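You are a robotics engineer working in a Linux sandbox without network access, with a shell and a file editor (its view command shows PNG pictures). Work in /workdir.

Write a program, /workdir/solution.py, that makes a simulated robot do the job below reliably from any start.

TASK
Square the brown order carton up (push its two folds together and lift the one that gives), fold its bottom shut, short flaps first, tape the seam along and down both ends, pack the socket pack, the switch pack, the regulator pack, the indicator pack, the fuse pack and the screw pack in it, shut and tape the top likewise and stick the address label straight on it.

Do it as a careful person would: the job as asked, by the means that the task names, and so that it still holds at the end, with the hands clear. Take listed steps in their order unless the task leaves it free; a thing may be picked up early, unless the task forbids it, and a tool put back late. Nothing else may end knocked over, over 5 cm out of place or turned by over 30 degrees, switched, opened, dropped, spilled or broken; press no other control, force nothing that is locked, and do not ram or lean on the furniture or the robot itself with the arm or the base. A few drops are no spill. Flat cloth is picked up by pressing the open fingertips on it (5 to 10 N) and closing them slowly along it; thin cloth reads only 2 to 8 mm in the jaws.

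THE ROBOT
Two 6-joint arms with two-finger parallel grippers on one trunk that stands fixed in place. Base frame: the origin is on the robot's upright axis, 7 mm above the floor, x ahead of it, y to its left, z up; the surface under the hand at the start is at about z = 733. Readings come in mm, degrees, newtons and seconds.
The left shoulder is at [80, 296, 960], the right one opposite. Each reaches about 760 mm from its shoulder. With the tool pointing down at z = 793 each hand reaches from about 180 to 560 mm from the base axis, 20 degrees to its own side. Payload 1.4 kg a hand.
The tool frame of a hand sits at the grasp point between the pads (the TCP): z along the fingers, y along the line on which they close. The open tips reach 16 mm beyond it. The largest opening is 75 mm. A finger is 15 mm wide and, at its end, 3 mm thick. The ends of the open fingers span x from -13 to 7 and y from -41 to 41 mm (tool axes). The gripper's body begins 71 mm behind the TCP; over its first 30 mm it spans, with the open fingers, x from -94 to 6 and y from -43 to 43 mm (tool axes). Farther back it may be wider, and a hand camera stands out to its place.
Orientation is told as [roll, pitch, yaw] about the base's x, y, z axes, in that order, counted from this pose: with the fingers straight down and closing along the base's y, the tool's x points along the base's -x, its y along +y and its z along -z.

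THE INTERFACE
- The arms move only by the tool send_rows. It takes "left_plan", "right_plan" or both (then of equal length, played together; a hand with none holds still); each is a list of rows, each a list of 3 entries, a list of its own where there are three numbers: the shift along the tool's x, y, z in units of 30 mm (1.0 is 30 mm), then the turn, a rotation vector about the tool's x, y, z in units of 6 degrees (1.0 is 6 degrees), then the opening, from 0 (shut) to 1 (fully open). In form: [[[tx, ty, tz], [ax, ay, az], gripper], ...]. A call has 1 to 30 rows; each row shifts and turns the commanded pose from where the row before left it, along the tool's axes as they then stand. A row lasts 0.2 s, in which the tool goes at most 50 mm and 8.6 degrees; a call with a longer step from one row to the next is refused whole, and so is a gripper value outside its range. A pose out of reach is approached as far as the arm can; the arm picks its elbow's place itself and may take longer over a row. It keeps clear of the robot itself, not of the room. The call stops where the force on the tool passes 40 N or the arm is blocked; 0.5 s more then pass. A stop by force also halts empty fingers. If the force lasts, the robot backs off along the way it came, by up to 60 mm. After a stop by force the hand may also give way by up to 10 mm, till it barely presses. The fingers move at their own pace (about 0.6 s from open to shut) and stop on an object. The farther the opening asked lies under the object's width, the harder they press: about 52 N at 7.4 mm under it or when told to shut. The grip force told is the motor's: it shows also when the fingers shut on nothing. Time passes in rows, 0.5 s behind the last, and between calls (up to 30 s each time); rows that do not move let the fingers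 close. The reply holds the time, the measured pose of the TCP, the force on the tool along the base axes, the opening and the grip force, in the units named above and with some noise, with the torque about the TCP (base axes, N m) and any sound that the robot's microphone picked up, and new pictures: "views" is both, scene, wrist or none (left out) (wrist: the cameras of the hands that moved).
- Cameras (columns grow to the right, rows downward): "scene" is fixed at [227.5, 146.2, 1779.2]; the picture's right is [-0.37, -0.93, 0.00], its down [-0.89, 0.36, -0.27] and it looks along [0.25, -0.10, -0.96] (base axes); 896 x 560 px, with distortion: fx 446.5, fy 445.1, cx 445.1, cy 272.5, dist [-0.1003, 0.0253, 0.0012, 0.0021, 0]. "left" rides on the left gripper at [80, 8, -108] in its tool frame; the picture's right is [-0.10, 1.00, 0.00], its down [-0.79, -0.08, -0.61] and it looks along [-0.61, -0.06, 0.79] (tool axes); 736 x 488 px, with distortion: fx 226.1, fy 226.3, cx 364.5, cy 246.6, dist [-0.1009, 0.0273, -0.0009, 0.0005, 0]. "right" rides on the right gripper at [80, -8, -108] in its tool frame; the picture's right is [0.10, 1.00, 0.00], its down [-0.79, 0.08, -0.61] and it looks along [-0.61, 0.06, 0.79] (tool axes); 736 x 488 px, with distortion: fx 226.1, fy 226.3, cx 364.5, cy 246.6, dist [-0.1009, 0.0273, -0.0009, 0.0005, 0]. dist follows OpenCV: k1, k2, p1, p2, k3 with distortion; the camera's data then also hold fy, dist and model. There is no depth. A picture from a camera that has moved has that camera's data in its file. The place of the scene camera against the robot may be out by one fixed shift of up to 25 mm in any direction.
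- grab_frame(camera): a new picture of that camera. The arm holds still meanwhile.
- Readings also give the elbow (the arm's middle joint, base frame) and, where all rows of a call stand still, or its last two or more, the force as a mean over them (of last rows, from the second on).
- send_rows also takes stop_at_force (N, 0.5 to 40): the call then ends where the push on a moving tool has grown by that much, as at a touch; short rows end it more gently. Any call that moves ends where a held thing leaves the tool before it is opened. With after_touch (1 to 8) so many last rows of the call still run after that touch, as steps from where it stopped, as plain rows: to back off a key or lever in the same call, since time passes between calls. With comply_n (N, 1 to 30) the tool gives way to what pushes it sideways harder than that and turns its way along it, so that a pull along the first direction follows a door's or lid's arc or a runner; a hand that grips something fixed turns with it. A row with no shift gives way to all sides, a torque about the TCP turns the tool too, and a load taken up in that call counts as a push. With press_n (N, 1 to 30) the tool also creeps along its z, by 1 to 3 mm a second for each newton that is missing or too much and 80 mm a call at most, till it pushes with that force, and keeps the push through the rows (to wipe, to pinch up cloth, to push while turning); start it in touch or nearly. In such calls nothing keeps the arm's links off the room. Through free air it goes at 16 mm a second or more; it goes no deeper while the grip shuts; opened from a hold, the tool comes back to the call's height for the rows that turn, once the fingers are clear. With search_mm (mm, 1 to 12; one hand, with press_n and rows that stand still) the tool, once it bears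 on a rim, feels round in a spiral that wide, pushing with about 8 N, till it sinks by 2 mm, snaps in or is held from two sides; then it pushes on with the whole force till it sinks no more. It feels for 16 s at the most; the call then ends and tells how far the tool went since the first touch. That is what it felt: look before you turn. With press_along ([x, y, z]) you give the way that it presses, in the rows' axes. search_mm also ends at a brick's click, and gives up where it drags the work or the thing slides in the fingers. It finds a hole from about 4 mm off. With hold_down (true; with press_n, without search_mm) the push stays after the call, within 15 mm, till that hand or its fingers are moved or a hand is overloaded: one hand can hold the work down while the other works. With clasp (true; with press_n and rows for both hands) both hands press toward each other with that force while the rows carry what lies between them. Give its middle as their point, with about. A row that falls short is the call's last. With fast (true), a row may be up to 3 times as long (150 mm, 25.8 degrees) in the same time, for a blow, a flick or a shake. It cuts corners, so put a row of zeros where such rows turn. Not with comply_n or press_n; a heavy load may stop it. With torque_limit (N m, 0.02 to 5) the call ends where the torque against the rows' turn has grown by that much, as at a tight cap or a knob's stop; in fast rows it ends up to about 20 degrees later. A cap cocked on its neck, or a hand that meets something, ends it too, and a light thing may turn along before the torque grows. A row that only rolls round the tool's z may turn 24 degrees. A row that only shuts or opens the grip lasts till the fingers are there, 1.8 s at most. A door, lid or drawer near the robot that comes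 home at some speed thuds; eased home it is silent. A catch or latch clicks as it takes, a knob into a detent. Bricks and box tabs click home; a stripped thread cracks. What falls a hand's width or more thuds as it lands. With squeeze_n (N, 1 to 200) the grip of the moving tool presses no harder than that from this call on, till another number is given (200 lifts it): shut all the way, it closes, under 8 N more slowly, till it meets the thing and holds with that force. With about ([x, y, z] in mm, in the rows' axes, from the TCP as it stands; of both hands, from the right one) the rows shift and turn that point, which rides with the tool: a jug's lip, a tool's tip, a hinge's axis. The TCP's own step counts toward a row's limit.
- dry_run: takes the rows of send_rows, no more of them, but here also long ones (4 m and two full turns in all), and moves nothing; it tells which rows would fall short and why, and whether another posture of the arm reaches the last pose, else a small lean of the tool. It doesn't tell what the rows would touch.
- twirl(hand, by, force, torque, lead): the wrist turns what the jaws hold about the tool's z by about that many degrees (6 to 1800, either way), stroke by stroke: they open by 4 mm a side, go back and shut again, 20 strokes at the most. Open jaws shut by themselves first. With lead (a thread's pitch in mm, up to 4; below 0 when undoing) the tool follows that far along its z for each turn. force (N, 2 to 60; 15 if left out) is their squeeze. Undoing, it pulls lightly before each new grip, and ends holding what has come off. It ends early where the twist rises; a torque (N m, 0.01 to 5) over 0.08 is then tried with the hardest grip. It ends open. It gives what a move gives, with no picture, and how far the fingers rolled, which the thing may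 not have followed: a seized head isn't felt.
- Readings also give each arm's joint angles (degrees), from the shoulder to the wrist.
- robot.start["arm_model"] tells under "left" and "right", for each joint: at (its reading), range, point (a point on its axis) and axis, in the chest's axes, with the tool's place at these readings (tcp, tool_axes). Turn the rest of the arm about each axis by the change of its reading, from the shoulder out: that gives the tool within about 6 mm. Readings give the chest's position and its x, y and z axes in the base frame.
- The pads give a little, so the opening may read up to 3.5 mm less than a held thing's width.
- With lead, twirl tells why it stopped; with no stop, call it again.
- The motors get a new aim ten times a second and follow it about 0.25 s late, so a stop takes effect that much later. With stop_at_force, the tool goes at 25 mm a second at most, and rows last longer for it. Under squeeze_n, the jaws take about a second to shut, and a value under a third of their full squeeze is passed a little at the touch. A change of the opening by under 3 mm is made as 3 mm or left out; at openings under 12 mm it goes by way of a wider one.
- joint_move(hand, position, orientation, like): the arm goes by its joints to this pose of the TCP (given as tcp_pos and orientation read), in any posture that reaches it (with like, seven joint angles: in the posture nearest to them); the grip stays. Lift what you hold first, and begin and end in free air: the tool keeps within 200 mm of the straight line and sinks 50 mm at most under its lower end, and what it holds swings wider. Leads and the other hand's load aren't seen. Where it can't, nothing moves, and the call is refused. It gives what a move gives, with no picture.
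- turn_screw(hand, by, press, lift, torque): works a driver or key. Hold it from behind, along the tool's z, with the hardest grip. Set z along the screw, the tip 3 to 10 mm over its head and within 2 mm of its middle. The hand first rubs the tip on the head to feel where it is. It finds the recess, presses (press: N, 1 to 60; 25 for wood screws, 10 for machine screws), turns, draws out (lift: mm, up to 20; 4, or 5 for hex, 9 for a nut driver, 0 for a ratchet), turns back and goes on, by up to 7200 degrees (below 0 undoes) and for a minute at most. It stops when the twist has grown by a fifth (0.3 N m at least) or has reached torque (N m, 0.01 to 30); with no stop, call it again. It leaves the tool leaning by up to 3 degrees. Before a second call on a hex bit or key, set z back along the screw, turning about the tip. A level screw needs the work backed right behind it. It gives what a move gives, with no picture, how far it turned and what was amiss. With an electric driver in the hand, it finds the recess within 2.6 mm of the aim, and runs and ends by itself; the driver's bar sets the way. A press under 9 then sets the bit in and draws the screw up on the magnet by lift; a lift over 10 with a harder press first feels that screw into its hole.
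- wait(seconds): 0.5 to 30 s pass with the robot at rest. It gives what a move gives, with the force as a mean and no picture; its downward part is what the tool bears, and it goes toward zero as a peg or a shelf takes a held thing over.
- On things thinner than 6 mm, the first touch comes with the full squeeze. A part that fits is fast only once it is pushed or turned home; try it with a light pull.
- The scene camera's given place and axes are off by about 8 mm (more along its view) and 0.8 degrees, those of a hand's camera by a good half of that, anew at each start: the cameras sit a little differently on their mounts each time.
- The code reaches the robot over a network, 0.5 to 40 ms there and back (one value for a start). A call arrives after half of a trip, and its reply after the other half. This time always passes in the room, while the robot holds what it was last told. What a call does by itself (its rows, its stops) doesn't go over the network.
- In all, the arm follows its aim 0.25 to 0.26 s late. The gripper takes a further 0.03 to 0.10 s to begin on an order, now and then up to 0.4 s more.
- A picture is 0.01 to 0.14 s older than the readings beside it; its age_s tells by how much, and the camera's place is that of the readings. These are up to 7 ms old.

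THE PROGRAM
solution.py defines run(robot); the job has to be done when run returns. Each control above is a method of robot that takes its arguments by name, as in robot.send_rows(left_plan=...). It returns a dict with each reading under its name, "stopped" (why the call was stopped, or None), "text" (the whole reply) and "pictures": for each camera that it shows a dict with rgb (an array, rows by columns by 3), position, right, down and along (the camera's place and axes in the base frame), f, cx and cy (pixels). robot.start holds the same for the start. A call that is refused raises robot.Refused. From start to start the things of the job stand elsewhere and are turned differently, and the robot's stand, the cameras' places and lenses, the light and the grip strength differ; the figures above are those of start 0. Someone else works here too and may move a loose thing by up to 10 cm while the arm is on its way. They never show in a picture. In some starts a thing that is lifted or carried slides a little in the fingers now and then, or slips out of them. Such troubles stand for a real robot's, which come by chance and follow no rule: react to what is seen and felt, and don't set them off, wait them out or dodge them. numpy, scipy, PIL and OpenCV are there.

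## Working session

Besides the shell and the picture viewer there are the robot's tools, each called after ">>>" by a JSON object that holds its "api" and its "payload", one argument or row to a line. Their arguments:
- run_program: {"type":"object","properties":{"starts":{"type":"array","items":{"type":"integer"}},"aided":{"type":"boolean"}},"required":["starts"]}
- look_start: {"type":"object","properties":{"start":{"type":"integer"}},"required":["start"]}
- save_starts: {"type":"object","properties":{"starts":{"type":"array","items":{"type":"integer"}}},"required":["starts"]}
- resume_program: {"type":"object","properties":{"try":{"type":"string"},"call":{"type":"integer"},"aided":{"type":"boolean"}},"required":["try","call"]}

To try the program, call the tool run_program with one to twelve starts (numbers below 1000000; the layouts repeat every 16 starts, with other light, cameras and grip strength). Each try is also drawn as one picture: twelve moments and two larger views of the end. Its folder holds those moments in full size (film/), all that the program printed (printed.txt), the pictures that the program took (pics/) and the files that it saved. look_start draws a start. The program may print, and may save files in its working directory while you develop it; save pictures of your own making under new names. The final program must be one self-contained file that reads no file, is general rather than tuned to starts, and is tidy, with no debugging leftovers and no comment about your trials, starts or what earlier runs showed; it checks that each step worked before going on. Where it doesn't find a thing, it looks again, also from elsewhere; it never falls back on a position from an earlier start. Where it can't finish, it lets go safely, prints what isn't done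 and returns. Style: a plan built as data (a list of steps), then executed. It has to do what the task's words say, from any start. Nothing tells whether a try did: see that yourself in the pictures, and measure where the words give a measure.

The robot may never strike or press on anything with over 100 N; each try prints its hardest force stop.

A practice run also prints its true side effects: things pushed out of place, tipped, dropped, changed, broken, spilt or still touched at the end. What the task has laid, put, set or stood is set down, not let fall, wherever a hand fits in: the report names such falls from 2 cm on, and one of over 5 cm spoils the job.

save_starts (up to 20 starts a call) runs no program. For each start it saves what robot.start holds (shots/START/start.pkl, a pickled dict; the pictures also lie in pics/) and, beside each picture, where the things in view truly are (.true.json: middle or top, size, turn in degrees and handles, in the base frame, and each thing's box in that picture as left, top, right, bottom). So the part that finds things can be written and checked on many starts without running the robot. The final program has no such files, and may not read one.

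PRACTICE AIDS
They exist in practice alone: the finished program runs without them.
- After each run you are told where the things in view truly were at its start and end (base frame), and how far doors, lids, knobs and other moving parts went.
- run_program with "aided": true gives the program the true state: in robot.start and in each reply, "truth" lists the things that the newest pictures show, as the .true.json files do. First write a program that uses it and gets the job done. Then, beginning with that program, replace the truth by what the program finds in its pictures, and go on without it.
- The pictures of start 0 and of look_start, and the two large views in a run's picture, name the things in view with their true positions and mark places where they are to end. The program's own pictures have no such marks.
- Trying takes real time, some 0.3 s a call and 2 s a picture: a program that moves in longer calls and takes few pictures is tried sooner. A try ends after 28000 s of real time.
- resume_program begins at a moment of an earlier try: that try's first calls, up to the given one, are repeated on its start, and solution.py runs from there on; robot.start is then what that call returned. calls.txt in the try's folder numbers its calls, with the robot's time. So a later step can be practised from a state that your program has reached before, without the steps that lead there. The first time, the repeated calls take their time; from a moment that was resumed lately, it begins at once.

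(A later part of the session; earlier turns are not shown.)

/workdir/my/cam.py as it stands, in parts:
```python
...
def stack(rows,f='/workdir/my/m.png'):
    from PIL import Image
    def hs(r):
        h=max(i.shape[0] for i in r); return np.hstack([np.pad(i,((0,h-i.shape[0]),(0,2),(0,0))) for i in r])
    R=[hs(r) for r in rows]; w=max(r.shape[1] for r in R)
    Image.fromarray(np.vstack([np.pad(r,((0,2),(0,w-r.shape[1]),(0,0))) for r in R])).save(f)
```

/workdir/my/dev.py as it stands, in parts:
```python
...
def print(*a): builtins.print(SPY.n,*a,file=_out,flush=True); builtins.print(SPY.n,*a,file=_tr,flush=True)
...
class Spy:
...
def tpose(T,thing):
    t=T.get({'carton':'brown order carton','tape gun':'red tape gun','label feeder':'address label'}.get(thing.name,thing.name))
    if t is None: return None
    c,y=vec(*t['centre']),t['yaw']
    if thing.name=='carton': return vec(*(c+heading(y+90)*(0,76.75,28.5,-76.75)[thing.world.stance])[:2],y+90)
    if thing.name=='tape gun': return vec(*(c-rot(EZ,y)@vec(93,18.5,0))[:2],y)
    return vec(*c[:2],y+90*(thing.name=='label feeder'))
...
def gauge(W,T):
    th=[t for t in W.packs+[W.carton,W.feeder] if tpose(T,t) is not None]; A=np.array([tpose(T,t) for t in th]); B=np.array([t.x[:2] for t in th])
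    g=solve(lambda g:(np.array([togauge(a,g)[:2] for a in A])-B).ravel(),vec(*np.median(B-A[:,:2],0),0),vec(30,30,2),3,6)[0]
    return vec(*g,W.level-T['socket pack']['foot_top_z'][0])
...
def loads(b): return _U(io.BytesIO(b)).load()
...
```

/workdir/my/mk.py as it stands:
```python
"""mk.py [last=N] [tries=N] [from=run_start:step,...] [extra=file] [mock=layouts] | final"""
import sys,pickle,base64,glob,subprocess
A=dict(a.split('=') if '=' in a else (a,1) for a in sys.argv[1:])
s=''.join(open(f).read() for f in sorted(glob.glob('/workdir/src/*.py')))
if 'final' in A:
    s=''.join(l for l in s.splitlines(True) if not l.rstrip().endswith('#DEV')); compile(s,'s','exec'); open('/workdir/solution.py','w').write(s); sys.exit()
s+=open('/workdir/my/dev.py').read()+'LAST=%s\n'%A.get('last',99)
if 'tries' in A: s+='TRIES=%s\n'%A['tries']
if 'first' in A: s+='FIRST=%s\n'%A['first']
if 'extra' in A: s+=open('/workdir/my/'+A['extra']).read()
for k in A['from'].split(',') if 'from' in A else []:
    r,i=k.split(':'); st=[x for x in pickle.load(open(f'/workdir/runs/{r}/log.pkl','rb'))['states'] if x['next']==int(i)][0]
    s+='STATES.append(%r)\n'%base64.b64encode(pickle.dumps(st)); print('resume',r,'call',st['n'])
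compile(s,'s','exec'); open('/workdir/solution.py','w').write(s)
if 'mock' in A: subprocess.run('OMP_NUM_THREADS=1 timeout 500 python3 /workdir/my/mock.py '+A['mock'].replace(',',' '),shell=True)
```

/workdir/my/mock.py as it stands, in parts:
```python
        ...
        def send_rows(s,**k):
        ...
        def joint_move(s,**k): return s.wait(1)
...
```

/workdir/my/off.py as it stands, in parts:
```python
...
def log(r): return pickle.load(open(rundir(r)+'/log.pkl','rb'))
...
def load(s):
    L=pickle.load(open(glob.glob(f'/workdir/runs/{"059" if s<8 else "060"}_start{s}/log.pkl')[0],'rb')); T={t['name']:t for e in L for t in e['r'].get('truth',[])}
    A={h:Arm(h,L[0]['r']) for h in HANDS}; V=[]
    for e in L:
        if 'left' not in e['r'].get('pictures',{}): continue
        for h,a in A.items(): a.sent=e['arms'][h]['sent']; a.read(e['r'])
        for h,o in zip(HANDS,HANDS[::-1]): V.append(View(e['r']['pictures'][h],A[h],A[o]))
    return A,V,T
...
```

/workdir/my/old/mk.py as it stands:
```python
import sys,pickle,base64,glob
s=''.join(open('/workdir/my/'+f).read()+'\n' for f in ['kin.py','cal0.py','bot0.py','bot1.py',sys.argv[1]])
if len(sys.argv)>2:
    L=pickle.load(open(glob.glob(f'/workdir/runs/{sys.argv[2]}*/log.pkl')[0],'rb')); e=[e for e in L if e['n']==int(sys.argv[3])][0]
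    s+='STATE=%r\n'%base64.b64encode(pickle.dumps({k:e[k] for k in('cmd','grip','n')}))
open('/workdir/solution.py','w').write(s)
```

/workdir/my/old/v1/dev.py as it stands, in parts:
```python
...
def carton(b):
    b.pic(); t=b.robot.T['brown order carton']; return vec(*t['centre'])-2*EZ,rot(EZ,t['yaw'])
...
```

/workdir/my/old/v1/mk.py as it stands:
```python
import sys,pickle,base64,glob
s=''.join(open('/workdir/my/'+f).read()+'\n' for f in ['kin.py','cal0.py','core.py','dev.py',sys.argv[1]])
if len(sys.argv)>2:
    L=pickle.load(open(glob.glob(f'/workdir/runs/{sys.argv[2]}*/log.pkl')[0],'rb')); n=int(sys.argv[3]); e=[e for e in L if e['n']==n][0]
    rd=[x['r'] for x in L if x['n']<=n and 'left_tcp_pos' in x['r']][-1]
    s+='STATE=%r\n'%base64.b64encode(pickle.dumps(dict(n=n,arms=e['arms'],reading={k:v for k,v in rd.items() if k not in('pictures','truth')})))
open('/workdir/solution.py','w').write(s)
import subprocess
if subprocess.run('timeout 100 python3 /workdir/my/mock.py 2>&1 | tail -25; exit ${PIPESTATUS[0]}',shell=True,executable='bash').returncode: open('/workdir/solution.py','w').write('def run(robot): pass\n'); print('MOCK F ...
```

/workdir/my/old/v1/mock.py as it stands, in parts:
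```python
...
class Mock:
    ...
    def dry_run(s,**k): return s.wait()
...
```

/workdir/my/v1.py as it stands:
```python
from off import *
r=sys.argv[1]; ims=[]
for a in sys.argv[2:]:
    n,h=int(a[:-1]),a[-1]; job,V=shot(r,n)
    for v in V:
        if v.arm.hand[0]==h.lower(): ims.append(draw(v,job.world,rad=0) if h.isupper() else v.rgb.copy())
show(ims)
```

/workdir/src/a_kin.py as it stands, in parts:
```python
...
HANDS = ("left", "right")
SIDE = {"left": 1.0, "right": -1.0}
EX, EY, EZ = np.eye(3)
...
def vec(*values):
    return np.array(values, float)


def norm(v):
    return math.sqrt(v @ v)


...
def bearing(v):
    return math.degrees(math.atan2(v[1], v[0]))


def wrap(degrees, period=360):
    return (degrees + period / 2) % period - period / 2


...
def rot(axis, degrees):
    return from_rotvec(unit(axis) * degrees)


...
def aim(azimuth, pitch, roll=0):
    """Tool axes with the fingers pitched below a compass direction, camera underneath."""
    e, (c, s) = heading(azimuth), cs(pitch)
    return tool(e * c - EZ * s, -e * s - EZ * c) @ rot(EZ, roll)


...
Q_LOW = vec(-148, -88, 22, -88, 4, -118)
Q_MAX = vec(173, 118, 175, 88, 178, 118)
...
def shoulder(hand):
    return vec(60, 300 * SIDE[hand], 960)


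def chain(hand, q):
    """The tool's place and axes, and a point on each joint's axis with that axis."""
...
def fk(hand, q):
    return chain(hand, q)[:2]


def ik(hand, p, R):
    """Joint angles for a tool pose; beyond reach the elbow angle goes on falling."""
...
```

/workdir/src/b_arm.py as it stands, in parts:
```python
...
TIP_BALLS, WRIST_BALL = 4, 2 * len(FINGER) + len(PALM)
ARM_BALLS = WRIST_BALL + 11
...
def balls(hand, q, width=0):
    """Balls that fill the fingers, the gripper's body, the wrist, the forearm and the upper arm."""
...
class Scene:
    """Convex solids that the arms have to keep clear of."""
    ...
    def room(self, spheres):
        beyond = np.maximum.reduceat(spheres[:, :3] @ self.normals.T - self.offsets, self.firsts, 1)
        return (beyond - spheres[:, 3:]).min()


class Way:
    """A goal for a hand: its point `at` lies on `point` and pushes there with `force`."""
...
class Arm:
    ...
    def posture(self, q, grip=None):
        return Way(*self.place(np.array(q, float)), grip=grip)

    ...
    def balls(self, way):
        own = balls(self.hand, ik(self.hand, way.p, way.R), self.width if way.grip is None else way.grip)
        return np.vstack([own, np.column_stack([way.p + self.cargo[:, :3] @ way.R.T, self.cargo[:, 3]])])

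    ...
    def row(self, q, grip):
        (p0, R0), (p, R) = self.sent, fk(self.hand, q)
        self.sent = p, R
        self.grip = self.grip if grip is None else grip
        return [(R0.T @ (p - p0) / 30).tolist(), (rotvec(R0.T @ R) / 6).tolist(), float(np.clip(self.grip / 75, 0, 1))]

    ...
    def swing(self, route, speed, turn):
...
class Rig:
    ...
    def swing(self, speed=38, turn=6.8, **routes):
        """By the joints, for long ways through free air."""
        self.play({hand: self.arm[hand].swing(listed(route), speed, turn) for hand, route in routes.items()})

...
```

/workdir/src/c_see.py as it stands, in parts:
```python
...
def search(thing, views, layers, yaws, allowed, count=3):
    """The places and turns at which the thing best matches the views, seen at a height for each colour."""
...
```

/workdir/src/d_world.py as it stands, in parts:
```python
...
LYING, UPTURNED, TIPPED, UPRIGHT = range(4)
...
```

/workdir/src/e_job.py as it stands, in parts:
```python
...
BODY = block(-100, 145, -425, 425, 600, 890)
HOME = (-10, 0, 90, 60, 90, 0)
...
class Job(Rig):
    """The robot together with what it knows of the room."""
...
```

```bash
cd /workdir/my; cat > x4.py <<'EOF'
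def run(robot):
    global SPY
    SPY=Spy(robot); job=Job(SPY); rng=np.random.default_rng(1); out=[]
    job.swing(**{h:a.posture(HOME,30) for h,a in job.arm.items()})
    def rows(arm,qs):
        keep=arm.sent; r=[arm.row(q,None) for q in qs]; arm.sent=keep; return r
    hit=None
    for k in range(500):
        hand=HANDS[k%5==0]; arm=job.arm[hand]; s=SIDE[hand]
        for _ in range(20000):
            p=vec(rng.uniform(100,450),s*rng.uniform(-100,700),rng.uniform(750,1000))
            R=aim(bearing(p-shoulder(hand))+rng.uniform(-90,90),rng.uniform(0,100),rng.choice([0,0,90,-90])+rng.uniform(-20,20))
            q=ik(hand,p,R)
            if (q>Q_LOW+3).all() and (q<Q_MAX-3).all() and Scene([BODY]).room(balls(hand,q,30)[:WRIST_BALL+3])<(-15 if k%2 else 25): break
        q0=ik(hand,*arm.sent); qs=[q0+(q-q0)*t for t in [*np.linspace(0,.6,5)[1:],*np.linspace(.6,1,27)[1:]]]
        try: t=robot.dry_run(**{hand+'_plan':rows(arm,qs)})['text']
        except robot.Refused as e: t='REFUSED '+str(e)
        out.append((hand,qs,t))
    pickle.dump(out,open('dry.pkl','wb'))
    # a row beyond reach in the middle, and at the end, of a call
    arm=job.left
    def go(tag,shifts):
        R=arm.sent[1]; r=robot.send_rows(left_plan=[[(R.T@s/30).tolist(),[0,0,0],.4] for s in shifts])
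        print(tag,r['left_tcp_pos'],r['left_orientation'],r['stopped'],r['time'],[l for l in r['text'].split('\n') if 'reach' in l])
    job.swing(left=Way(vec(330,150,900),aim(-40,13)))
    print('sent',arm.sent[0])
    go('plain',[20*EX]*2+[-20*EX]*2)
    go('plain',[-10*EX]*2+[10*EX]*2)
    go('mid',[-15*EX]*10+[15*EX]*10)
    go('end',[-15*EX]*10); go('back',[15*EX]*10)
    r=robot.joint_move(hand='left',position=[350,200,950],orientation=[0,-60,-20],like=SPY.last['left_joint angles']); print('jm',r['text'])
    r=robot.joint_move(hand='left',position=r['left_tcp_pos'],orientation=r['left_orientation'],like=r['left_joint angles']); print('jm',r['text'])
    go('plain',[0*EX]*2)
EOF
python3 mk.py extra=x4.py
```

```text
(no output)
```

>>> {"api": "run_program", "payload": {
  "starts": [11],
  "aided": true
}}

```text
start 11: the program ran to its end; ended at 31 s after 510 calls; force stops 0; side effects: none; picture: runs/079_start11/film.png
truly, at the start (base frame, mm): brown order carton middle [533.0, 242.0, 749.0], turned -89.0 degrees; socket pack middle [505.0, 566.0, 769.0], turned -94.0 degrees; brown order carton inside top [486.0, 242.0, 826.0], turned -89.0 degrees; switch pack middle [381.0, 609.0, 769.0], turned 8.0 degrees; regulator pack middle [670.0, 584.0, 768.0], turned 17.0 degrees; indicator pack middle [366.0, 398.0, 761.0], turned -156.0 degrees; fuse pack middle [399.0, 498.0, 763.0], turned 171.0 degrees; screw pack middle [717.0, 488.0, 762.0], turned -83.0 degrees; address label middle [726.0, -303.0, 823.0], turned -110.0 degrees; brown order carton right bottom flap middle [447.0, 56.0, 752.0], turned to -0.0 degrees (shut 90.0, open 0.0); brown order carton back bottom flap middle [443.0, 91.0, 758.0], turned to 0.0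 degrees (shut 90.0, open 0.0); brown order carton back wall middle [534.0, 92.0, 758.0], turned to 178.0 degrees (shut 90.0, open 0.0); brown order carton front bottom flap middle [442.0, 241.0, 749.0], turned to 0.0 degrees (shut 90.0, open 0.0); brown order carton left bottom flap middle [445.0, 277.0, 756.0], turned to 0.0 degrees (shut 90.0, open 0.0); brown order carton back top flap middle [626.0, 93.0, 758.0], turned to 0.0 degrees (shut 90.0, open 0.0); red tape gun middle [611.0, -114.0, 776.0], turned 19.0 degrees
truly, at the end (base frame, mm): brown order carton middle [533.0, 242.0, 749.0], turned -89.0 degrees; socket pack middle [505.0, 566.0, 769.0], turned -94.0 degrees; brown order carton inside top [486.0, 242.0, 826.0], turned -89.0 degrees; switch pack middle [381.0, 609.0, 769.0], turned 8.0 degrees; regulator pack middle [670.0, 584.0, 768.0], turned 17.0 degrees; indicator pack middle [366.0, 398.0, 761.0], turned -156.0 degrees; fuse pack middle [399.0, 498.0, 763.0], turned 171.0 degrees; screw pack middle [717.0, 488.0, 762.0], turned -83.0 degrees; address label middle [726.0, -303.0, 823.0], turned -110.0 degrees; brown order carton front bottom flap middle [442.0, 241.0, 749.0], turned to 0.0 degrees (shut 90.0, open 0.0); brown order carton left bottom flap middle [445.0, 277.0, 756.0], turned to 0.0 degrees (shut 90.0, open 0.0); brown order carton back bottom flap middle [443.0, 91.0, 758.0], turned to 0.0 degrees (shut 90.0, open 0.0); brown order carton right bottom flap middle [447.0, 56.0, 752.0], turned to -0.0 degrees (shut 90.0, open 0.0); brown order carton left wall middle [533.0, 277.0, 756.0], turned to 2.0 degrees (shut 90.0, open 0.0); brown order carton back wall middle [534.0, 92.0, 758.0], turned to 178.0 degrees (shut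 90.0, open 0.0); brown order carton right wall middle [535.0, 57.0, 752.0], turned to 2.0 degrees (shut 90.0, open 0.0)
truly, parts that move: brown order carton right bottom flap turns from 90 (shut) to 0 (open) degrees: -0 at the start, -0 to -0 on the way, -0 at the end; brown order carton back bottom flap turns from 90 (shut) to 0 (open) degrees: 0 at the start, 0 to 0 on the way, 0 at the end; brown order carton back wall turns from 90 (shut) to 0 (open) degrees: 178 at the start, 178 to 178 on the way, 178 at the end; brown order carton front bottom flap turns from 90 (shut) to 0 (open) degrees: 0 at the start, 0 to 0 on the way, 0 at the end; brown order carton left bottom flap turns from 90 (shut) to 0 (open) degrees: 0 at the start, 0 to 0 on the way, 0 at the end; brown order carton back top flap turns from 90 (shut) to 0 (open) degrees: 0 at the start, 0 to 0 on the way, 0 at the end; brown order carton left wall turns from 90 (shut) to 0 (open) degrees: 2 at the start, 2 to 2 on the way, 2 at the end; brown order carton left top flap turns from 90 (shut) to 0 (open) degrees: 0 at the start, 0 to 0 on the way, 0 at the end
```

```bash
cd /workdir/my; cut -c1-420 ../runs/079_start11/out.txt | grep -vE "^(right_|chest|left_(contact|ft|finger|grip|elbow))" | head -30; python3 - <<'EOF'
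import pickle,collections,re
D=pickle.load(open('/workdir/runs/079_start11/dry.pkl','rb'))
for h,qs,t in D[:4]: print(h,t[:500].replace('\n',' | '))
print(collections.Counter(re.sub(r'[\d.]+','#',m) for h,qs,t in D for m in re.findall(r'row \d+: ([^;]*);',t)))
EOF
```

```text
1   !limit left [19 -12 177 -62 69 -5] [330 150 900]
2 sent [337 145 916]
2 plain [340.6, 145.1, 914.4] [8.4, -79.9, -49.2] None 23.1 []
2 plain [338.0, 144.0, 916.4] [10.0, -80.2, -50.9] None 23.9 ['left hand out of reach, approached as far as the arm can: row 1 (row 1: joint 3 at its end (1 is at the shoulder); short by 9.0 mm and 0.0 degrees)']
2 mid [336.9, 143.9, 918.5] [11.1, -80.5, -52.0] None 24.6 ['left hand out of reach, approached as far as the arm can: row 1 (row 1: joint 3 at its end (1 is at the shoulder); short by 14.0 mm and 0.0 degrees)']
2 end [334.7, 144.8, 917.7] [8.8, -79.8, -49.7] None 25.4 ['left hand out of reach, approached as far as the arm can: row 1 (row 1: joint 3 at its end (1 is at the shoulder); short by 14.0 mm and 0.0 degrees)']
2 back [481.1, 142.8, 918.9] [7.5, -80.1, -48.3] None 27.9 []
2 jm time: 29.2
left_tcp_pos: [353.4, 200.2, 952.2]
left_orientation: [0.4, -60.4, -20.5]
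left_joint angles: [18.1, -31.5, 0.0, 152.7, -1.6, 88.3, -1.2]
2 jm time: 29.9
left_tcp_pos: [353.6, 200.3, 952.1]
left_orientation: [0.4, -60.4, -20.5]
left_joint angles: [18.0, -31.4, 0.0, 152.7, -1.6, 88.2, -1.3]
2 plain [353.6, 200.4, 952.1] [0.4, -60.4, -20.5] None 30.9 []
right right hand would fall short: row 21, 22, 23, 24, 25, 26, 27, 28, 29, 30 (row 21: the arm would meet the robot's body; short by 6.0 mm and 1.0 degrees; no clear posture reaches the last pose from here; it does with the tool turned by [9.0, 8.0, 9.0] degrees about the base axes)
left every row is in reach
left left hand would fall short: row 16, 17, 18, 19, 20, 21, 22, 23, 24, 25, 26, 27, 28, 29, 30 (row 16: the arm would meet the robot's body; short by 10.0 mm and 2.0 degrees; no clear posture reaches the last pose from here)
left left hand would fall short: row 25, 26, 27, 28, 29, 30 (row 25: the arm would meet the robot's body; short by 7.0 mm and 0.0 degrees; no clear posture reaches the last pose from here; it does with the tool turned by [-11.0, -5.0, -9.0] degrees about the base axes)
Counter({"the arm would meet the robot's body": 392})
```

```bash
cd /workdir/my; head -12 off.py | cut -c1-200; cat > s6.py <<'EOF'
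from off import *
import re
D=pickle.load(open('/workdir/runs/079_start11/dry.pkl','rb'))
ok,bad=[],[]
for h,qs,t in D:
    m=re.search(r'\(row (\d+): the arm',t)
    k=int(m.group(1))-1 if m else 30
    ok+=[qs[i] for i in range(k)][-1:] 
    if m and k>4: bad.append((qs[k-1],qs[k]))
if __name__=='__main__':
  print(len(ok),len(bad))
  r=np.array([Scene([BODY]).room(balls('left',a,30)[:ARM_BALLS]) for a,b in bad]); print(np.percentile(r,[0,10,25,50,75,90,100]))
  for i in np.argsort(-r)[:14].tolist()+np.argsort(-r)[14::16].tolist():
    q=bad[i][0]; p,R,P,A=chain('left',q); print(round(r[i]),q.round(),'elbow',P[2].round(),'cuff',P[3].round(),'wrist',P[4].round(),'tcp',p.round())
EOF
python3 s6.py
```

```text
"""offline loader"""
import pickle,glob,sys,time,os
sys.path.insert(0,'/workdir/my'); os.makedirs('/tmp/off',exist_ok=True); os.chdir('/tmp/off')
for f in sorted(glob.glob('/workdir/src/*.py'))+['/workdir/my/dev.py']: exec(compile(open(f).read(),f,'exec'))
from builtins import print
SPY=types.SimpleNamespace(n=0,last={})
def rundir(r): return glob.glob(f'/workdir/runs/{r}')[0]
def log(r): return pickle.load(open(rundir(r)+'/log.pkl','rb'))
def shot(r,n):
    """job, views of the pictures taken at call n"""
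    S=log(r)['shots']; k=[e['n'] for e in S].index(n); e=S[k]; job=loads(e['job']); SPY.last={'truth':list(e['truth'].values())}
    ids=sorted({os.path.basename(f).split('_')[0] for f in glob.glob(rundir(r)+'/pics/*.png')},key=int)[-len(S):]
500 370
[-44 -19 -8 7 18 26 64]
64 [-50 -20 135 63 52 -10] elbow [15 245 1208] cuff [172 436 1160] wrist [174 439 1086] tcp [226 348 949]
60 [2 -21 136 58 90 11] elbow [-16 303 1206] cuff [231 293 1158] wrist [241 293 1085] tcp [218 285 914]
55 [-31 -30 140 49 93 16] elbow [-36 243 1189] cuff [179 371 1161] wrist [202 384 1091] tcp [221 392 921]
55 [-33 -41 142 50 47 -28] elbow [-67 217 1160] cuff [144 355 1170] wrist [173 374 1105] tcp [253 310 967]
53 [-32 -44 140 52 97 20] elbow [-79 213 1149] cuff [133 346 1185] wrist [166 367 1122] tcp [208 401 959]
52 [-65 -32 133 70 66 -15] elbow [9 192 1184] cuff [116 420 1196] wrist [121 430 1122] tcp [165 388 961]
52 [50 -46 142 42 111 17] elbow [-50 430 1143] cuff [112 239 1178] wrist [143 202 1123] tcp [228 176 975]
50 [44 -22 137 57 110 1] elbow [2 356 1204] cuff [181 183 1158] wrist [189 176 1085] tcp [213 229 924]
49 [-29 -49 141 53 77 -17] elbow [-97 211 1132] cuff [117 332 1185] wrist [155 354 1124] tcp [220 363 965]
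46 [-33 -23 137 54 90 4] elbow [-9 255 1203] cuff [199 390 1157] wrist [212 398 1085] tcp [207 391 913]
45 [7 -55 138 73 115 37] elbow [-134 323 1112] cuff [101 295 1199] wrist [130 292 1131] tcp [166 334 968]
45 [-28 -54 153 52 70 -36] elbow [-110 210 1116] cuff [112 327 1138] wrist [143 344 1073] tcp [202 337 911]
43 [66 -47 141 74 109 -15] elbow [-12 459 1138] cuff [90 233 1185] wrist [97 218 1113] tcp [152 252 953]
43 [24 -17 143 45 90 -10] elbow [9 323 1213] cuff [221 227 1117] wrist [232 222 1044] tcp [219 236 873]
43 [38 -34 135 64 93 2] elbow [-40 378 1179] cuff [158 223 1191] wrist [173 212 1120] tcp [178 218 948]
29 [63 15 138 -20 136 26] elbow [100 221 1215] cuff [174 75 1023] wrist [199 27 973] tcp [324 14 856]
24 [-18 4 144 42 53 -18] elbow [97 312 1223] cuff [270 369 1048] wrist [257 365 975] tcp [223 258 844]
22 [32 -43 143 69 92 -35] elbow [-74 385 1154] cuff [139 250 1170] wrist [150 243 1098] tcp [163 273 929]
20 [47 29 130 62 117 -64] elbow [162 193 1191] cuff [261 88 984] wrist [228 122 928] tcp [240 270 841]
18 [74 7 154 -59 137 -7] elbow [74 251 1222] cuff [111 119 1011] wrist [131 49 996] tcp [279 -11 931]
17 [-30 25 136 13 126 2] elbow [172 365 1200] cuff [290 435 988] wrist [297 438 915] tcp [222 507 776]
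14 [65 27 110 40 93 57] elbow [119 172 1194] cuff [207 -20 1057] wrist [209 -24 983] tcp [177 -24 814]
12 [64 12 150 -22 103 -53] elbow [93 231 1218] cuff [151 114 1002] wrist [171 72 945] tcp [269 34 808]
10 [45 -2 145 34 91 -16] elbow [68 292 1224] cuff [206 154 1064] wrist [208 151 990] tcp [193 186 822]
9 [74 21 104 54 92 -47] elbow [91 192 1207] cuff [155 -34 1116] wrist [156 -36 1042] tcp [184 1 877]
6 [-54 5 148 -1 89 -16] elbow [86 335 1223] cuff [183 466 1030] wrist [203 494 965] tcp [219 531 798]
4 [-60 -3 140 64 51 -39] elbow [63 305 1224] cuff [166 488 1085] wrist [153 465 1016] tcp [184 350 891]
3 [59 3 142 7 73 -36] elbow [77 272 1224] cuff [174 109 1058] wrist [192 78 992] tcp [196 25 829]
0 [46 -13 149 37 82 -54] elbow [31 330 1217] cuff [180 175 1085] wrist [187 167 1011] tcp [196 178 840]
-4 [47 26 108 63 48 -28] elbow [151 201 1198] cuff [299 39 1073] wrist [285 54 1002] tcp [163 46 881]
-6 [70 28 105 41 87 -62] elbow [109 166 1194] cuff [185 -42 1074] wrist [188 -50 1000] tcp [217 -39 831]
-9 [60 13 128 63 97 -59] elbow [100 230 1217] cuff [200 57 1063] wrist [185 84 996] tcp [191 187 859]
-11 [-90 -34 163 30 78 60] elbow [60 174 1180] cuff [60 402 1071] wrist [60 428 1002] tcp [131 463 850]
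-15 [69 48 122 -76 142 -67] elbow [136 98 1137] cuff [172 1 908] wrist [198 -68 903] tcp [369 -78 882]
-19 [-39 12 147 23 91 -11] elbow [118 347 1218] cuff [229 437 1010] wrist [227 435 936] tcp [182 414 772]
-28 [90 16 128 45 136 2] elbow [60 209 1214] cuff [61 16 1052] wrist [61 27 979] tcp [180 88 871]
-38 [44 40 132 52 145 45] elbow [195 168 1163] cuff [262 102 929] wrist [225 138 876] tcp [231 297 809]
```

```bash
cd /workdir/my; cat > s7.py <<'EOF'
from s6 import *
from scipy.optimize import least_squares
B=np.array([balls('left',(a+b)/2,30)[:WRIST_BALL+3] for a,b in bad]); OK=np.array([balls('left',a,30)[:WRIST_BALL+3] for a in ok])
def sd(S,x):
    P,r=S[...,:3].copy(),S[...,3]; P[...,1]=abs(P[...,1])
    def box(xb,yb,zb,z0=0):
        d=np.stack([P[...,0]-xb,P[...,1]-yb,np.maximum(P[...,2]-zb,z0-P[...,2])],-1); return np.linalg.norm(np.maximum(d,0),axis=-1)+np.minimum(d.max(-1),0)
    def cyl(c,rad,z0,z1):
        d=np.stack([np.linalg.norm(P[...,:2]-c,axis=-1)-rad,np.maximum(P[...,2]-z1,z0-P[...,2])],-1); return np.linalg.norm(np.maximum(d,0),axis=-1)+np.minimum(d.max(-1),0)
    return np.stack([box(*x[:3]),cyl((60,300),*x[3:6]),box(*x[6:9]),box(*x[9:13])],-1)-r[...,None]
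best=None
for x0 in ([120,400,880,100,800,1000,140,150,950,100,350,950,850],[100,400,800,120,850,960,145,100,900,140,330,930,880],[140,300,900,90,800,1000,100,100,1000,145,400,900,800]):
  s=least_squares(lambda x:sd(B,x).min((1,2)),x0,loss='soft_l1',f_scale=5); r=sd(B,s.x).min((1,2))
  print(s.x.round(),np.percentile(r,[0,10,25,50,75,90,100]),np.bincount(sd(B,s.x).min(1).argmin(1)))
k=sd(B,s.x).min(2).argmin(1)
for i in np.unique(k): print(i,(k==i).sum(),np.percentile(r[k==i],[0,50,100]))
EOF
python3 s7.py
```

```text
[164 432 855 63 828 998 161 98 859 -2201 350 902 850] [-27 -8 -4 0 4 7 33] [242  66  62]
[164 431 854 62 920 998 60 49 836 152 424 880 900] [-27 -7 -4 0 3 6 33] [243  59   0  68]
[146 -30023 3222 63 -1671 998 36 41 -290 164 432 857 245] [-27 -7 -4 0 4 7 33] [  0  66   0 304]
0 16 [-5 2 29]
1 40 [-6 3 25]
2 6 [-1 4 7]
3 27 [-8 1 10]
4 9 [-4 3 5]
5 31 [-8 -0 7]
6 2 [-5 -3 -1]
7 18 [-6 -1 8]
8 5 [-14 -5 3]
9 19 [-3 -0 7]
10 9 [-15 -2 5]
11 13 [-8 1 5]
12 1 [-5 -5 -5]
13 1 [3 3 3]
14 8 [-9 -4 1]
15 1 [-3 -3 -3]
16 3 [-6 -4 -4]
17 155 [-27 -1 33]
19 2 [-5 -2 2]
21 4 [1 6 9]
```

```bash
cd /workdir/my; cat > s8.py <<'EOF'
from s6 import *
from scipy.optimize import least_squares
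Q=[(a+b)/2 for a,b in bad]
B=np.array([balls('left',q,30)[:WRIST_BALL+3] for q in Q]); PR=[fk('left',q) for q in Q]; P0=np.array([p for p,R in PR]); R0=np.array([R for p,R in PR])
def sd(x):
    S=B.copy(); S[:,17,:3]=P0+R0@x[5:8]; S[:,17,3]=x[8]
    P,r=S[...,:3].copy(),S[...,3]; P[...,1]=abs(P[...,1])
    def box(xb,yb,zb,z0=0):
        d=np.stack([P[...,0]-xb,P[...,1]-yb,np.maximum(P[...,2]-zb,z0-P[...,2])],-1); return np.linalg.norm(np.maximum(d,0),axis=-1)+np.minimum(d.max(-1),0)
    def cyl(c,rad,z0,z1):
        d=np.stack([np.linalg.norm(P[...,:2]-c,axis=-1)-rad,np.maximum(P[...,2]-z1,z0-P[...,2])],-1); return np.linalg.norm(np.maximum(d,0),axis=-1)+np.minimum(d.max(-1),0)
    return np.stack([box(*x[:3]),cyl((60,300),x[3],0,x[4]),cyl((x[9],300),x[10],0,x[11])],-1)-r[...,None],S
s=least_squares(lambda x:sd(x)[0].min((1,2)),[164,432,855,63,998,82,0,-112,16,60,90,900],loss='soft_l1',f_scale=5); d,S=sd(s.x); r=d.min((1,2))
print(s.x.round(),np.percentile(r,[0,10,25,50,75,90,100]),np.bincount(d.min(1).argmin(1)))
for i in np.argsort(-r)[:16]: k=d[i].min(1).argmin(); print(round(r[i]),k,S[i,k],Q[i],'cam',S[i,17,:3],'tip',S[i,0,:3])
EOF
python3 s8.py
```

```text
[163 433 860 63 1006 86 9 -121 13 16 99 896] [-31 -6 -3 0 3 5 31] [303  61   6]
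31 18 [123 275 1045 8] [27 -29 135 71 101 3] cam [83 300 1057] tip [180 291 933]
26 17 [53 334 1045 13] [-65 -32 134 71 66 -15] cam [53 334 1045] tip [157 396 944]
25 0 [147 32 890 4] [93 7 122 53 139 98] cam [-9 21 913] tip [147 32 890]
23 17 [85 288 1043 13] [38 -34 135 64 93 2] cam [85 288 1043] tip [188 231 937]
22 1 [156 3 886 4] [99 9 130 23 143 -15] cam [94 123 972] tip [174 0 912]
22 17 [17 -56 895 13] [98 25 100 61 163 100] cam [17 -56 895] tip [169 -59 938]
18 1 [161 32 882 4] [96 14 123 43 143 9] cam [72 131 969] tip [181 35 907]
12 3 [183 -42 842 9] [65 23 113 30 68 -66] cam [290 40 902] tip [209 -69 822]
11 17 [35 30 884 13] [97 6 136 -10 147 27] cam [35 30 884] tip [160 -61 917]
11 0 [85 403 876 4] [-81 -19 143 67 74 -46] cam [-12 373 997] tip [85 403 876]
11 3 [183 -16 850 9] [74 29 101 52 89 -77] cam [281 1 960] tip [206 -42 828]
10 3 [182 5 852 9] [68 1 143 5 103 26] cam [93 117 891] tip [207 28 829]
9 3 [181 94 848 9] [50 5 134 40 63 -96] cam [306 150 906] tip [200 63 828]
9 5 [177 90 879 14] [69 1 139 44 125 84] cam [54 93 890] tip [189 148 831]
9 17 [126 247 965 13] [46 -31 146 33 82 -4] cam [126 247 965] tip [211 134 897]
8 5 [163 -56 883 14] [75 24 109 44 115 68] cam [51 -11 912] tip [186 -7 829]
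```

```bash
cd /workdir/my; awk '$1>=280 && $1<=385' ../runs/078_start19/out.txt | cut -c1-170; python3 - <<'EOF'
from off import *
print([e['n'] for e in log('078_start19')['shots'] if 280<e['n']<385])
EOF
```

```text
280    see carton [431 12 -2 92 0 0 0 0] d [6 2 -2] 0.75 err [0 -4 0] lw87 rb90
280 == 15 pack the socket pack t637 real 583
284    see carton [411 76 -1 92 0 0 0 0] d [1 1 -1] 0.75 err [2 -4 -0] lw87 lb90
289    took socket pack miss [-2 1 -4] width 60.8 held err [-0 0 -3]
291    see socket [3 2 1] d [3 2 1] 0.25 held err [2 -0 -1] 
291    see carton [409 74 -3 94 0 0 0 0] d [-2 -2 -2] 0.76 err [0 -6 -2] lw87
291   slot [55, 29, 8, 7, 7] 24 [34 31 113 15 92 -59]
296 == 16 pack the switch pack t678 real 614
301    took switch pack miss [1 2 -0] width 49.0 held err [-1 -3 1]
303    see switch [-1 -1 -0] d [-1 -1 -0] 0.09 held err [-0 -2 -1] 
303    see carton [412 77 -1 94 0 0 0 -0] d [2 3 1] 0.76 err [3 -3 -0] lw87
303   slot [66, 33, 5, 5, 2] 30 [29 39 96 43 69 -60]
308 == 17 pack the regulator pack t708 real 637
313    took regulator pack miss [-2 2 -2] width 58.9 held err [-1 1 -1]
315    see carton [411 78 -1 94 0 0 0 0] d [-1 1 0] 0.77 err [1 -1 -0] lw87
315   slot [55, 26, 11, 11, 11] 24 [39 36 105 16 92 -53]
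320 == 18 pack the indicator pack t738 real 664
325    took indicator pack miss [-0 1 -1] width 47.1 held err [0 0 0]
327    see indicator [-2 3 1] d [-2 3 1] 0.29 held err [0 -2 1] 
327    see carton [411 79 -1 94 0 0 0 0] d [0 0 0] 0.77 err [2 -1 -0] rb90
327   slot [63, 19, 1, -3, -6] 30 [36 42 95 33 68 -51]
332 == 19 pack the fuse pack t766 real 686
337    took fuse pack miss [-5 0 -3] width 47.1 held err [1 -4 -2]
339    see fuse [-1 0 -0] d [-1 0 -0] 0.11 held err [-1 -5 -3] 
339    see carton [409 76 -1 95 0 0 0 0] d [-1 -3 0] 0.73 err [0 -4 0] lw87
339   slot [41, 16, 10, 10, 10] 17 [40 39 89 40 97 -51]
344 == 20 pack the screw pack t793 real 709
349    took screw pack miss [-2 -1 -4] width 39.5 held err [1 -2 -3]
351    see screw [0 0 0] d [0 0 0] 0.00 held err [-1 -1 -3] 
351    see carton [411 74 -1 95 0 0 0 0] d [2 -1 -0] 0.74 err [2 -5 -0] lw87
351   slot [42, 16, 12, 12, 12] 18 [39 45 78 60 85 -52]
356 == 21 set the carton for the top flaps t823 real 734
361    see carton [423 12 1 93 0 0 0 0] d [-2 2 1] 0.77 err [2 -4 0] lw87 rb90
361 == 22 fold the short top flaps t842 real 747
[284, 286, 291, 296, 298, 303, 308, 310, 315, 320, 322, 327, 332, 334, 339, 344, 346, 351, 356, 361]
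```

```bash
cd /workdir/my; python3 v1.py 078_start19 296l 296r 320l 332l 356l 356r; grep -E "^(3[6-9][0-9]|40[0-5]) " ../runs/078_start19/trace.txt | cut -c1-130 | sed -n '12,36p'
```

```text
373      fold 118.0 118.0 3.0 3.2 0.4 -0.7 lw87 lb90 rb90 lt119 rt119
374      fold 130.0 130.0 3.0 3.1 1.0 -1.4 lw87 lb90 rb90 lt130 rt132
375      fold 142.0 142.0 3.2 2.8 12.3 -0.1 lw87 lb90 rb90 lt131 rt144
376      fold 142.0 149.0 5.0 2.8 11.6 0.9 lw87 lb90 rb90 lt131 rt150
377      fold 142.0 149.0 6.8 3.0 11.0 1.0 lw87 lb90 rb90 lt131 rt150
378      fold 142.0 149.0 7.0 3.1 10.9 1.1 lw87 lb90 rb90 lt132 rt150
379      fold 142.0 149.0 7.0 3.3 10.9 -2.8 lw87 lb90 rb90 lt132 rt153
380      fold 142.0 149.0 7.0 2.9 10.8 -3.1 lw87 lb90 rb90 lt132 rt153
381      fold 142.0 149.0 7.0 2.4 10.7 -3.1 lw87 lb90 rb90 lt132 rt153
382      fold 142.0 149.0 7.0 1.9 10.7 -3.1 lw87 lb90 rb90 lt132 rt153
383      fold 142.0 149.0 7.0 1.4 10.6 -2.1 lw87 lb90 rb90 lt132 rt152
384      fold 142.0 149.0 7.0 1.1 10.6 -0.2 lw87 lb90 rb90 lt132 rt151
385      fold 142.0 149.0 7.0 1.1 10.4 -0.4 lw87 lb90 rb90 lt132 rt151
386      fold 142.0 149.0 7.0 1.0 10.4 -0.3 lw87 lb90 rb90 lt132 rt151
387      fold 142.0 149.0 7.0 1.0 10.2 0.7 lw87 lb90 rb90 lt132 rt150
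388    held [7 1] [132 148] lw87 lb90 rb90 lt132 rt150
392    see carton [423 13 1 93 90 90 0 0] d [-0 -0 0] 0.72 err [2 -3 0] lw87 rb90 lt84 rt90
392 == 23 turn the carton for the top seam t909 real 821
396    see carton [425 1 28 90 90 90 0 0] d [1 1 -2] 0.71 err [2 -4 -0] lw87 rb90 lt84 rt90
398   !route right -6 (0, 2, 9, 1) [32, 67] [182 -203 1134]
400    see carton [410 -5 51 90 90 90 0 0] d [-15 6 -8] 0.64 err [6 -2 2] lw87 rb90 lt84 rt90
402   !route right -5 (0, 2, 9, 1) [32, 67] [182 -203 1134]
404    see carton [407 -9 54 91 90 90 0 0] d [-18 2 -11] 0.66 err [4 -1 1] lw87 rb90 lt84 rt90
```

View /workdir/my/m.png

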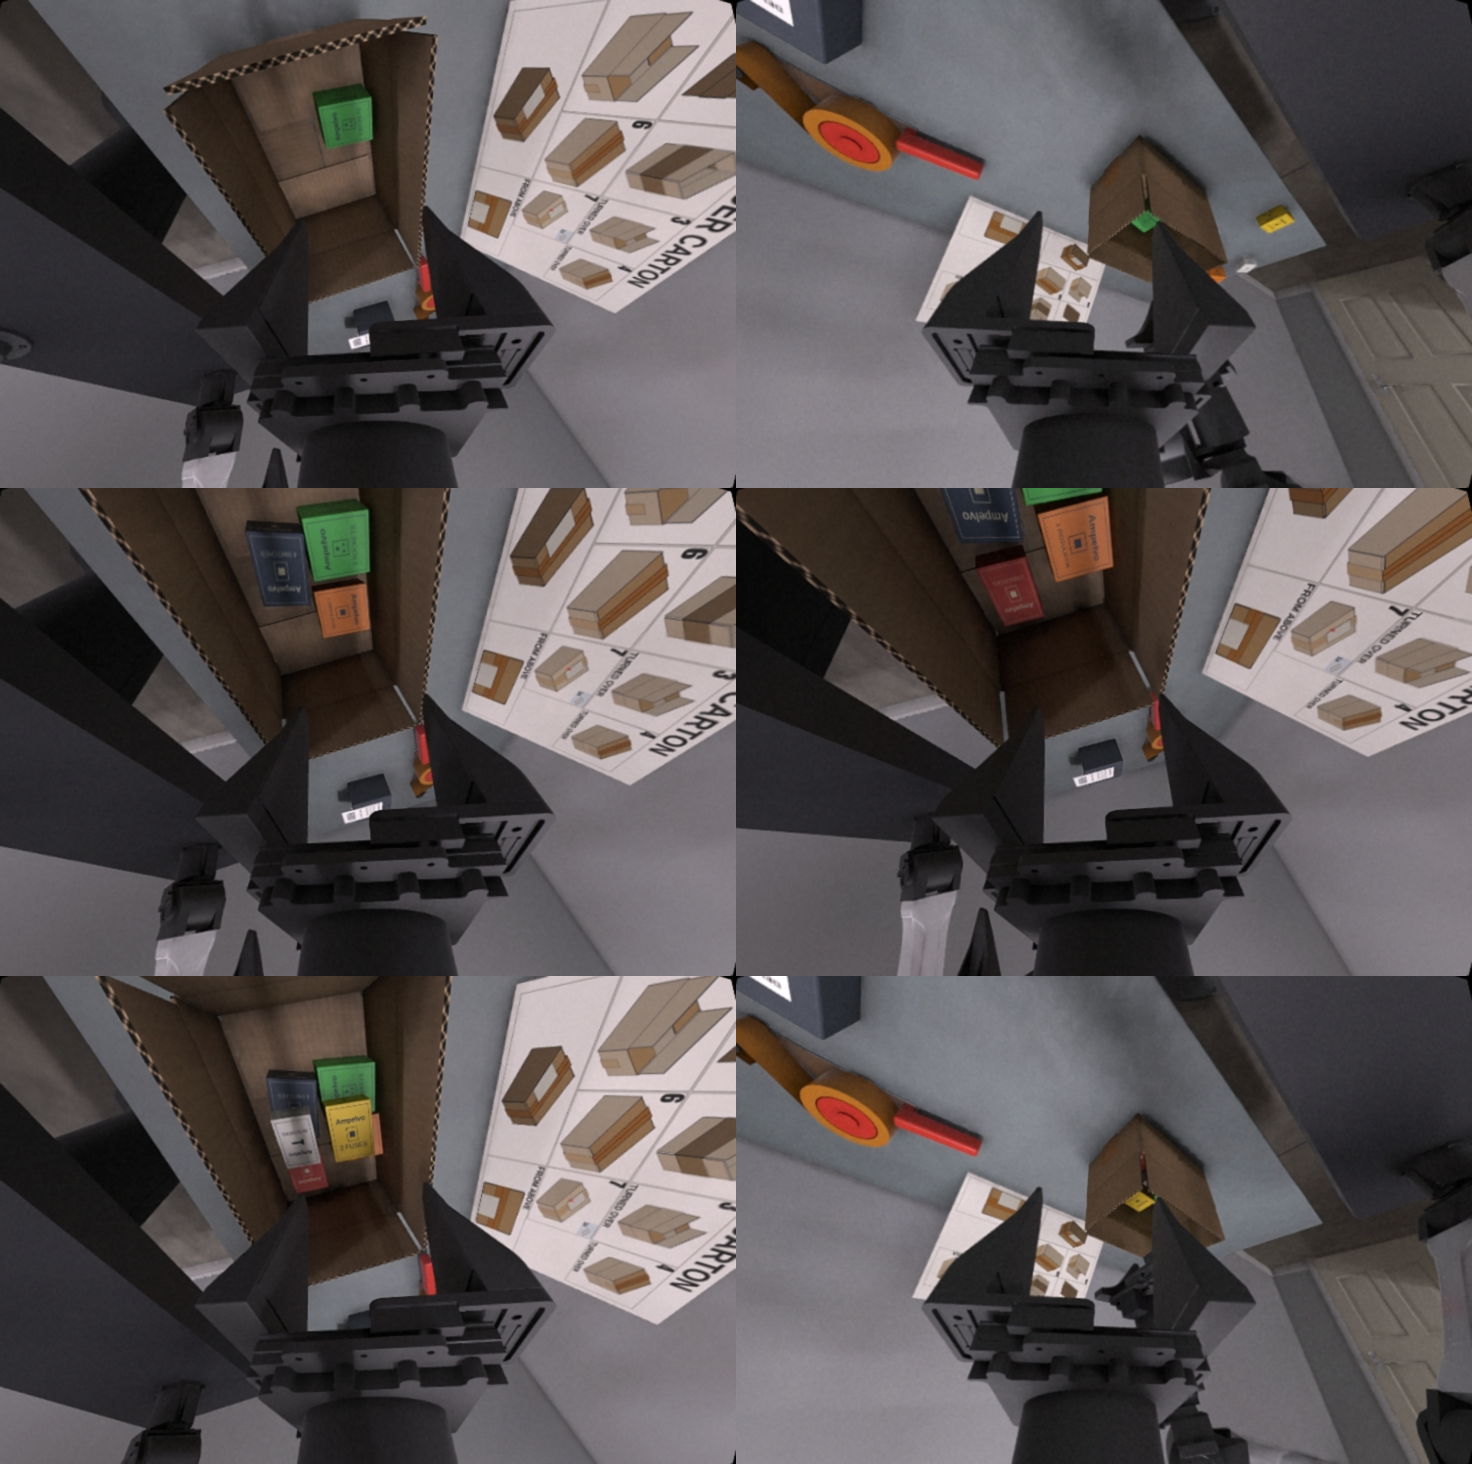

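```bash
cd /workdir/my; cat > pk.py <<'EOF'
from off import *
for r in sys.argv[1:]:
    T={}; seen={}
    for e in log(r)['shots']:
        c=e['truth'].get('brown order carton')
        if not c or 'job' not in e: continue
        W=loads(e['job']).world
        if W.stance!=UPRIGHT or W.carton.x[4]>50: continue
        x=tpose(e['truth'],W.carton); x[2]=wrap(x[2],180)
        for p in W.packs:
            t=e['truth'].get(p.name)
            if t and p not in W.things:
                v=vec(*((vec(*t['centre'])-x)@rot(EZ,x[2]))[:2],t['foot_top_z'][0]+W.gauge[3]-W.level,t['foot_top_z'][1]+W.gauge[3]-W.level,wrap(t['yaw']-x[2],180))
                seen.setdefault(p.name,[]).append(v)
    print(r,*['%s %s%s'%(n[:3],v[0],'' if abs(v[0]-v[-1])[:4].max()<3 else '->%s'%v[-1]) for n,v in seen.items()])
EOF
python3 pk.py 078_start19 078_start20 077_start9 073_start9
```

```text
078_start19 soc [39 30 3 54 88] swi [-19 20 4 53 -4]->[-23 19 3 53 -10] reg [33 -34 4 52 88]->[45 -28 3 51 -89] ind [-30 -62 7 35 0] fus [27 -7 49 82 0]->[33 -7 49 82 0] scr [-28 -8 45 81 0]
078_start20 soc [41 24 4 53 85]->[41 36 7 52 83] swi [-22 18 4 53 -7]->[-34 21 4 53 -14] reg [22 -29 4 51 88]->[26 -14 4 50 83] ind [-31 -60 7 70 -5]->[-32 -63 7 36 -12] fus [32 -5 49 84 -1] scr [-23 -4 49 81 -2]
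077_start9 soc [43 31 4 54 89] swi [-23 19 4 53 2]->[-27 18 4 53 -3] reg [36 -31 4 52 89]->[42 -29 4 51 -88] ind [-33 -58 7 35 -1] fus [28 -2 49 83 -1]->[32 -2 49 83 1] scr [-26 0 46 82 -1]
073_start9
```

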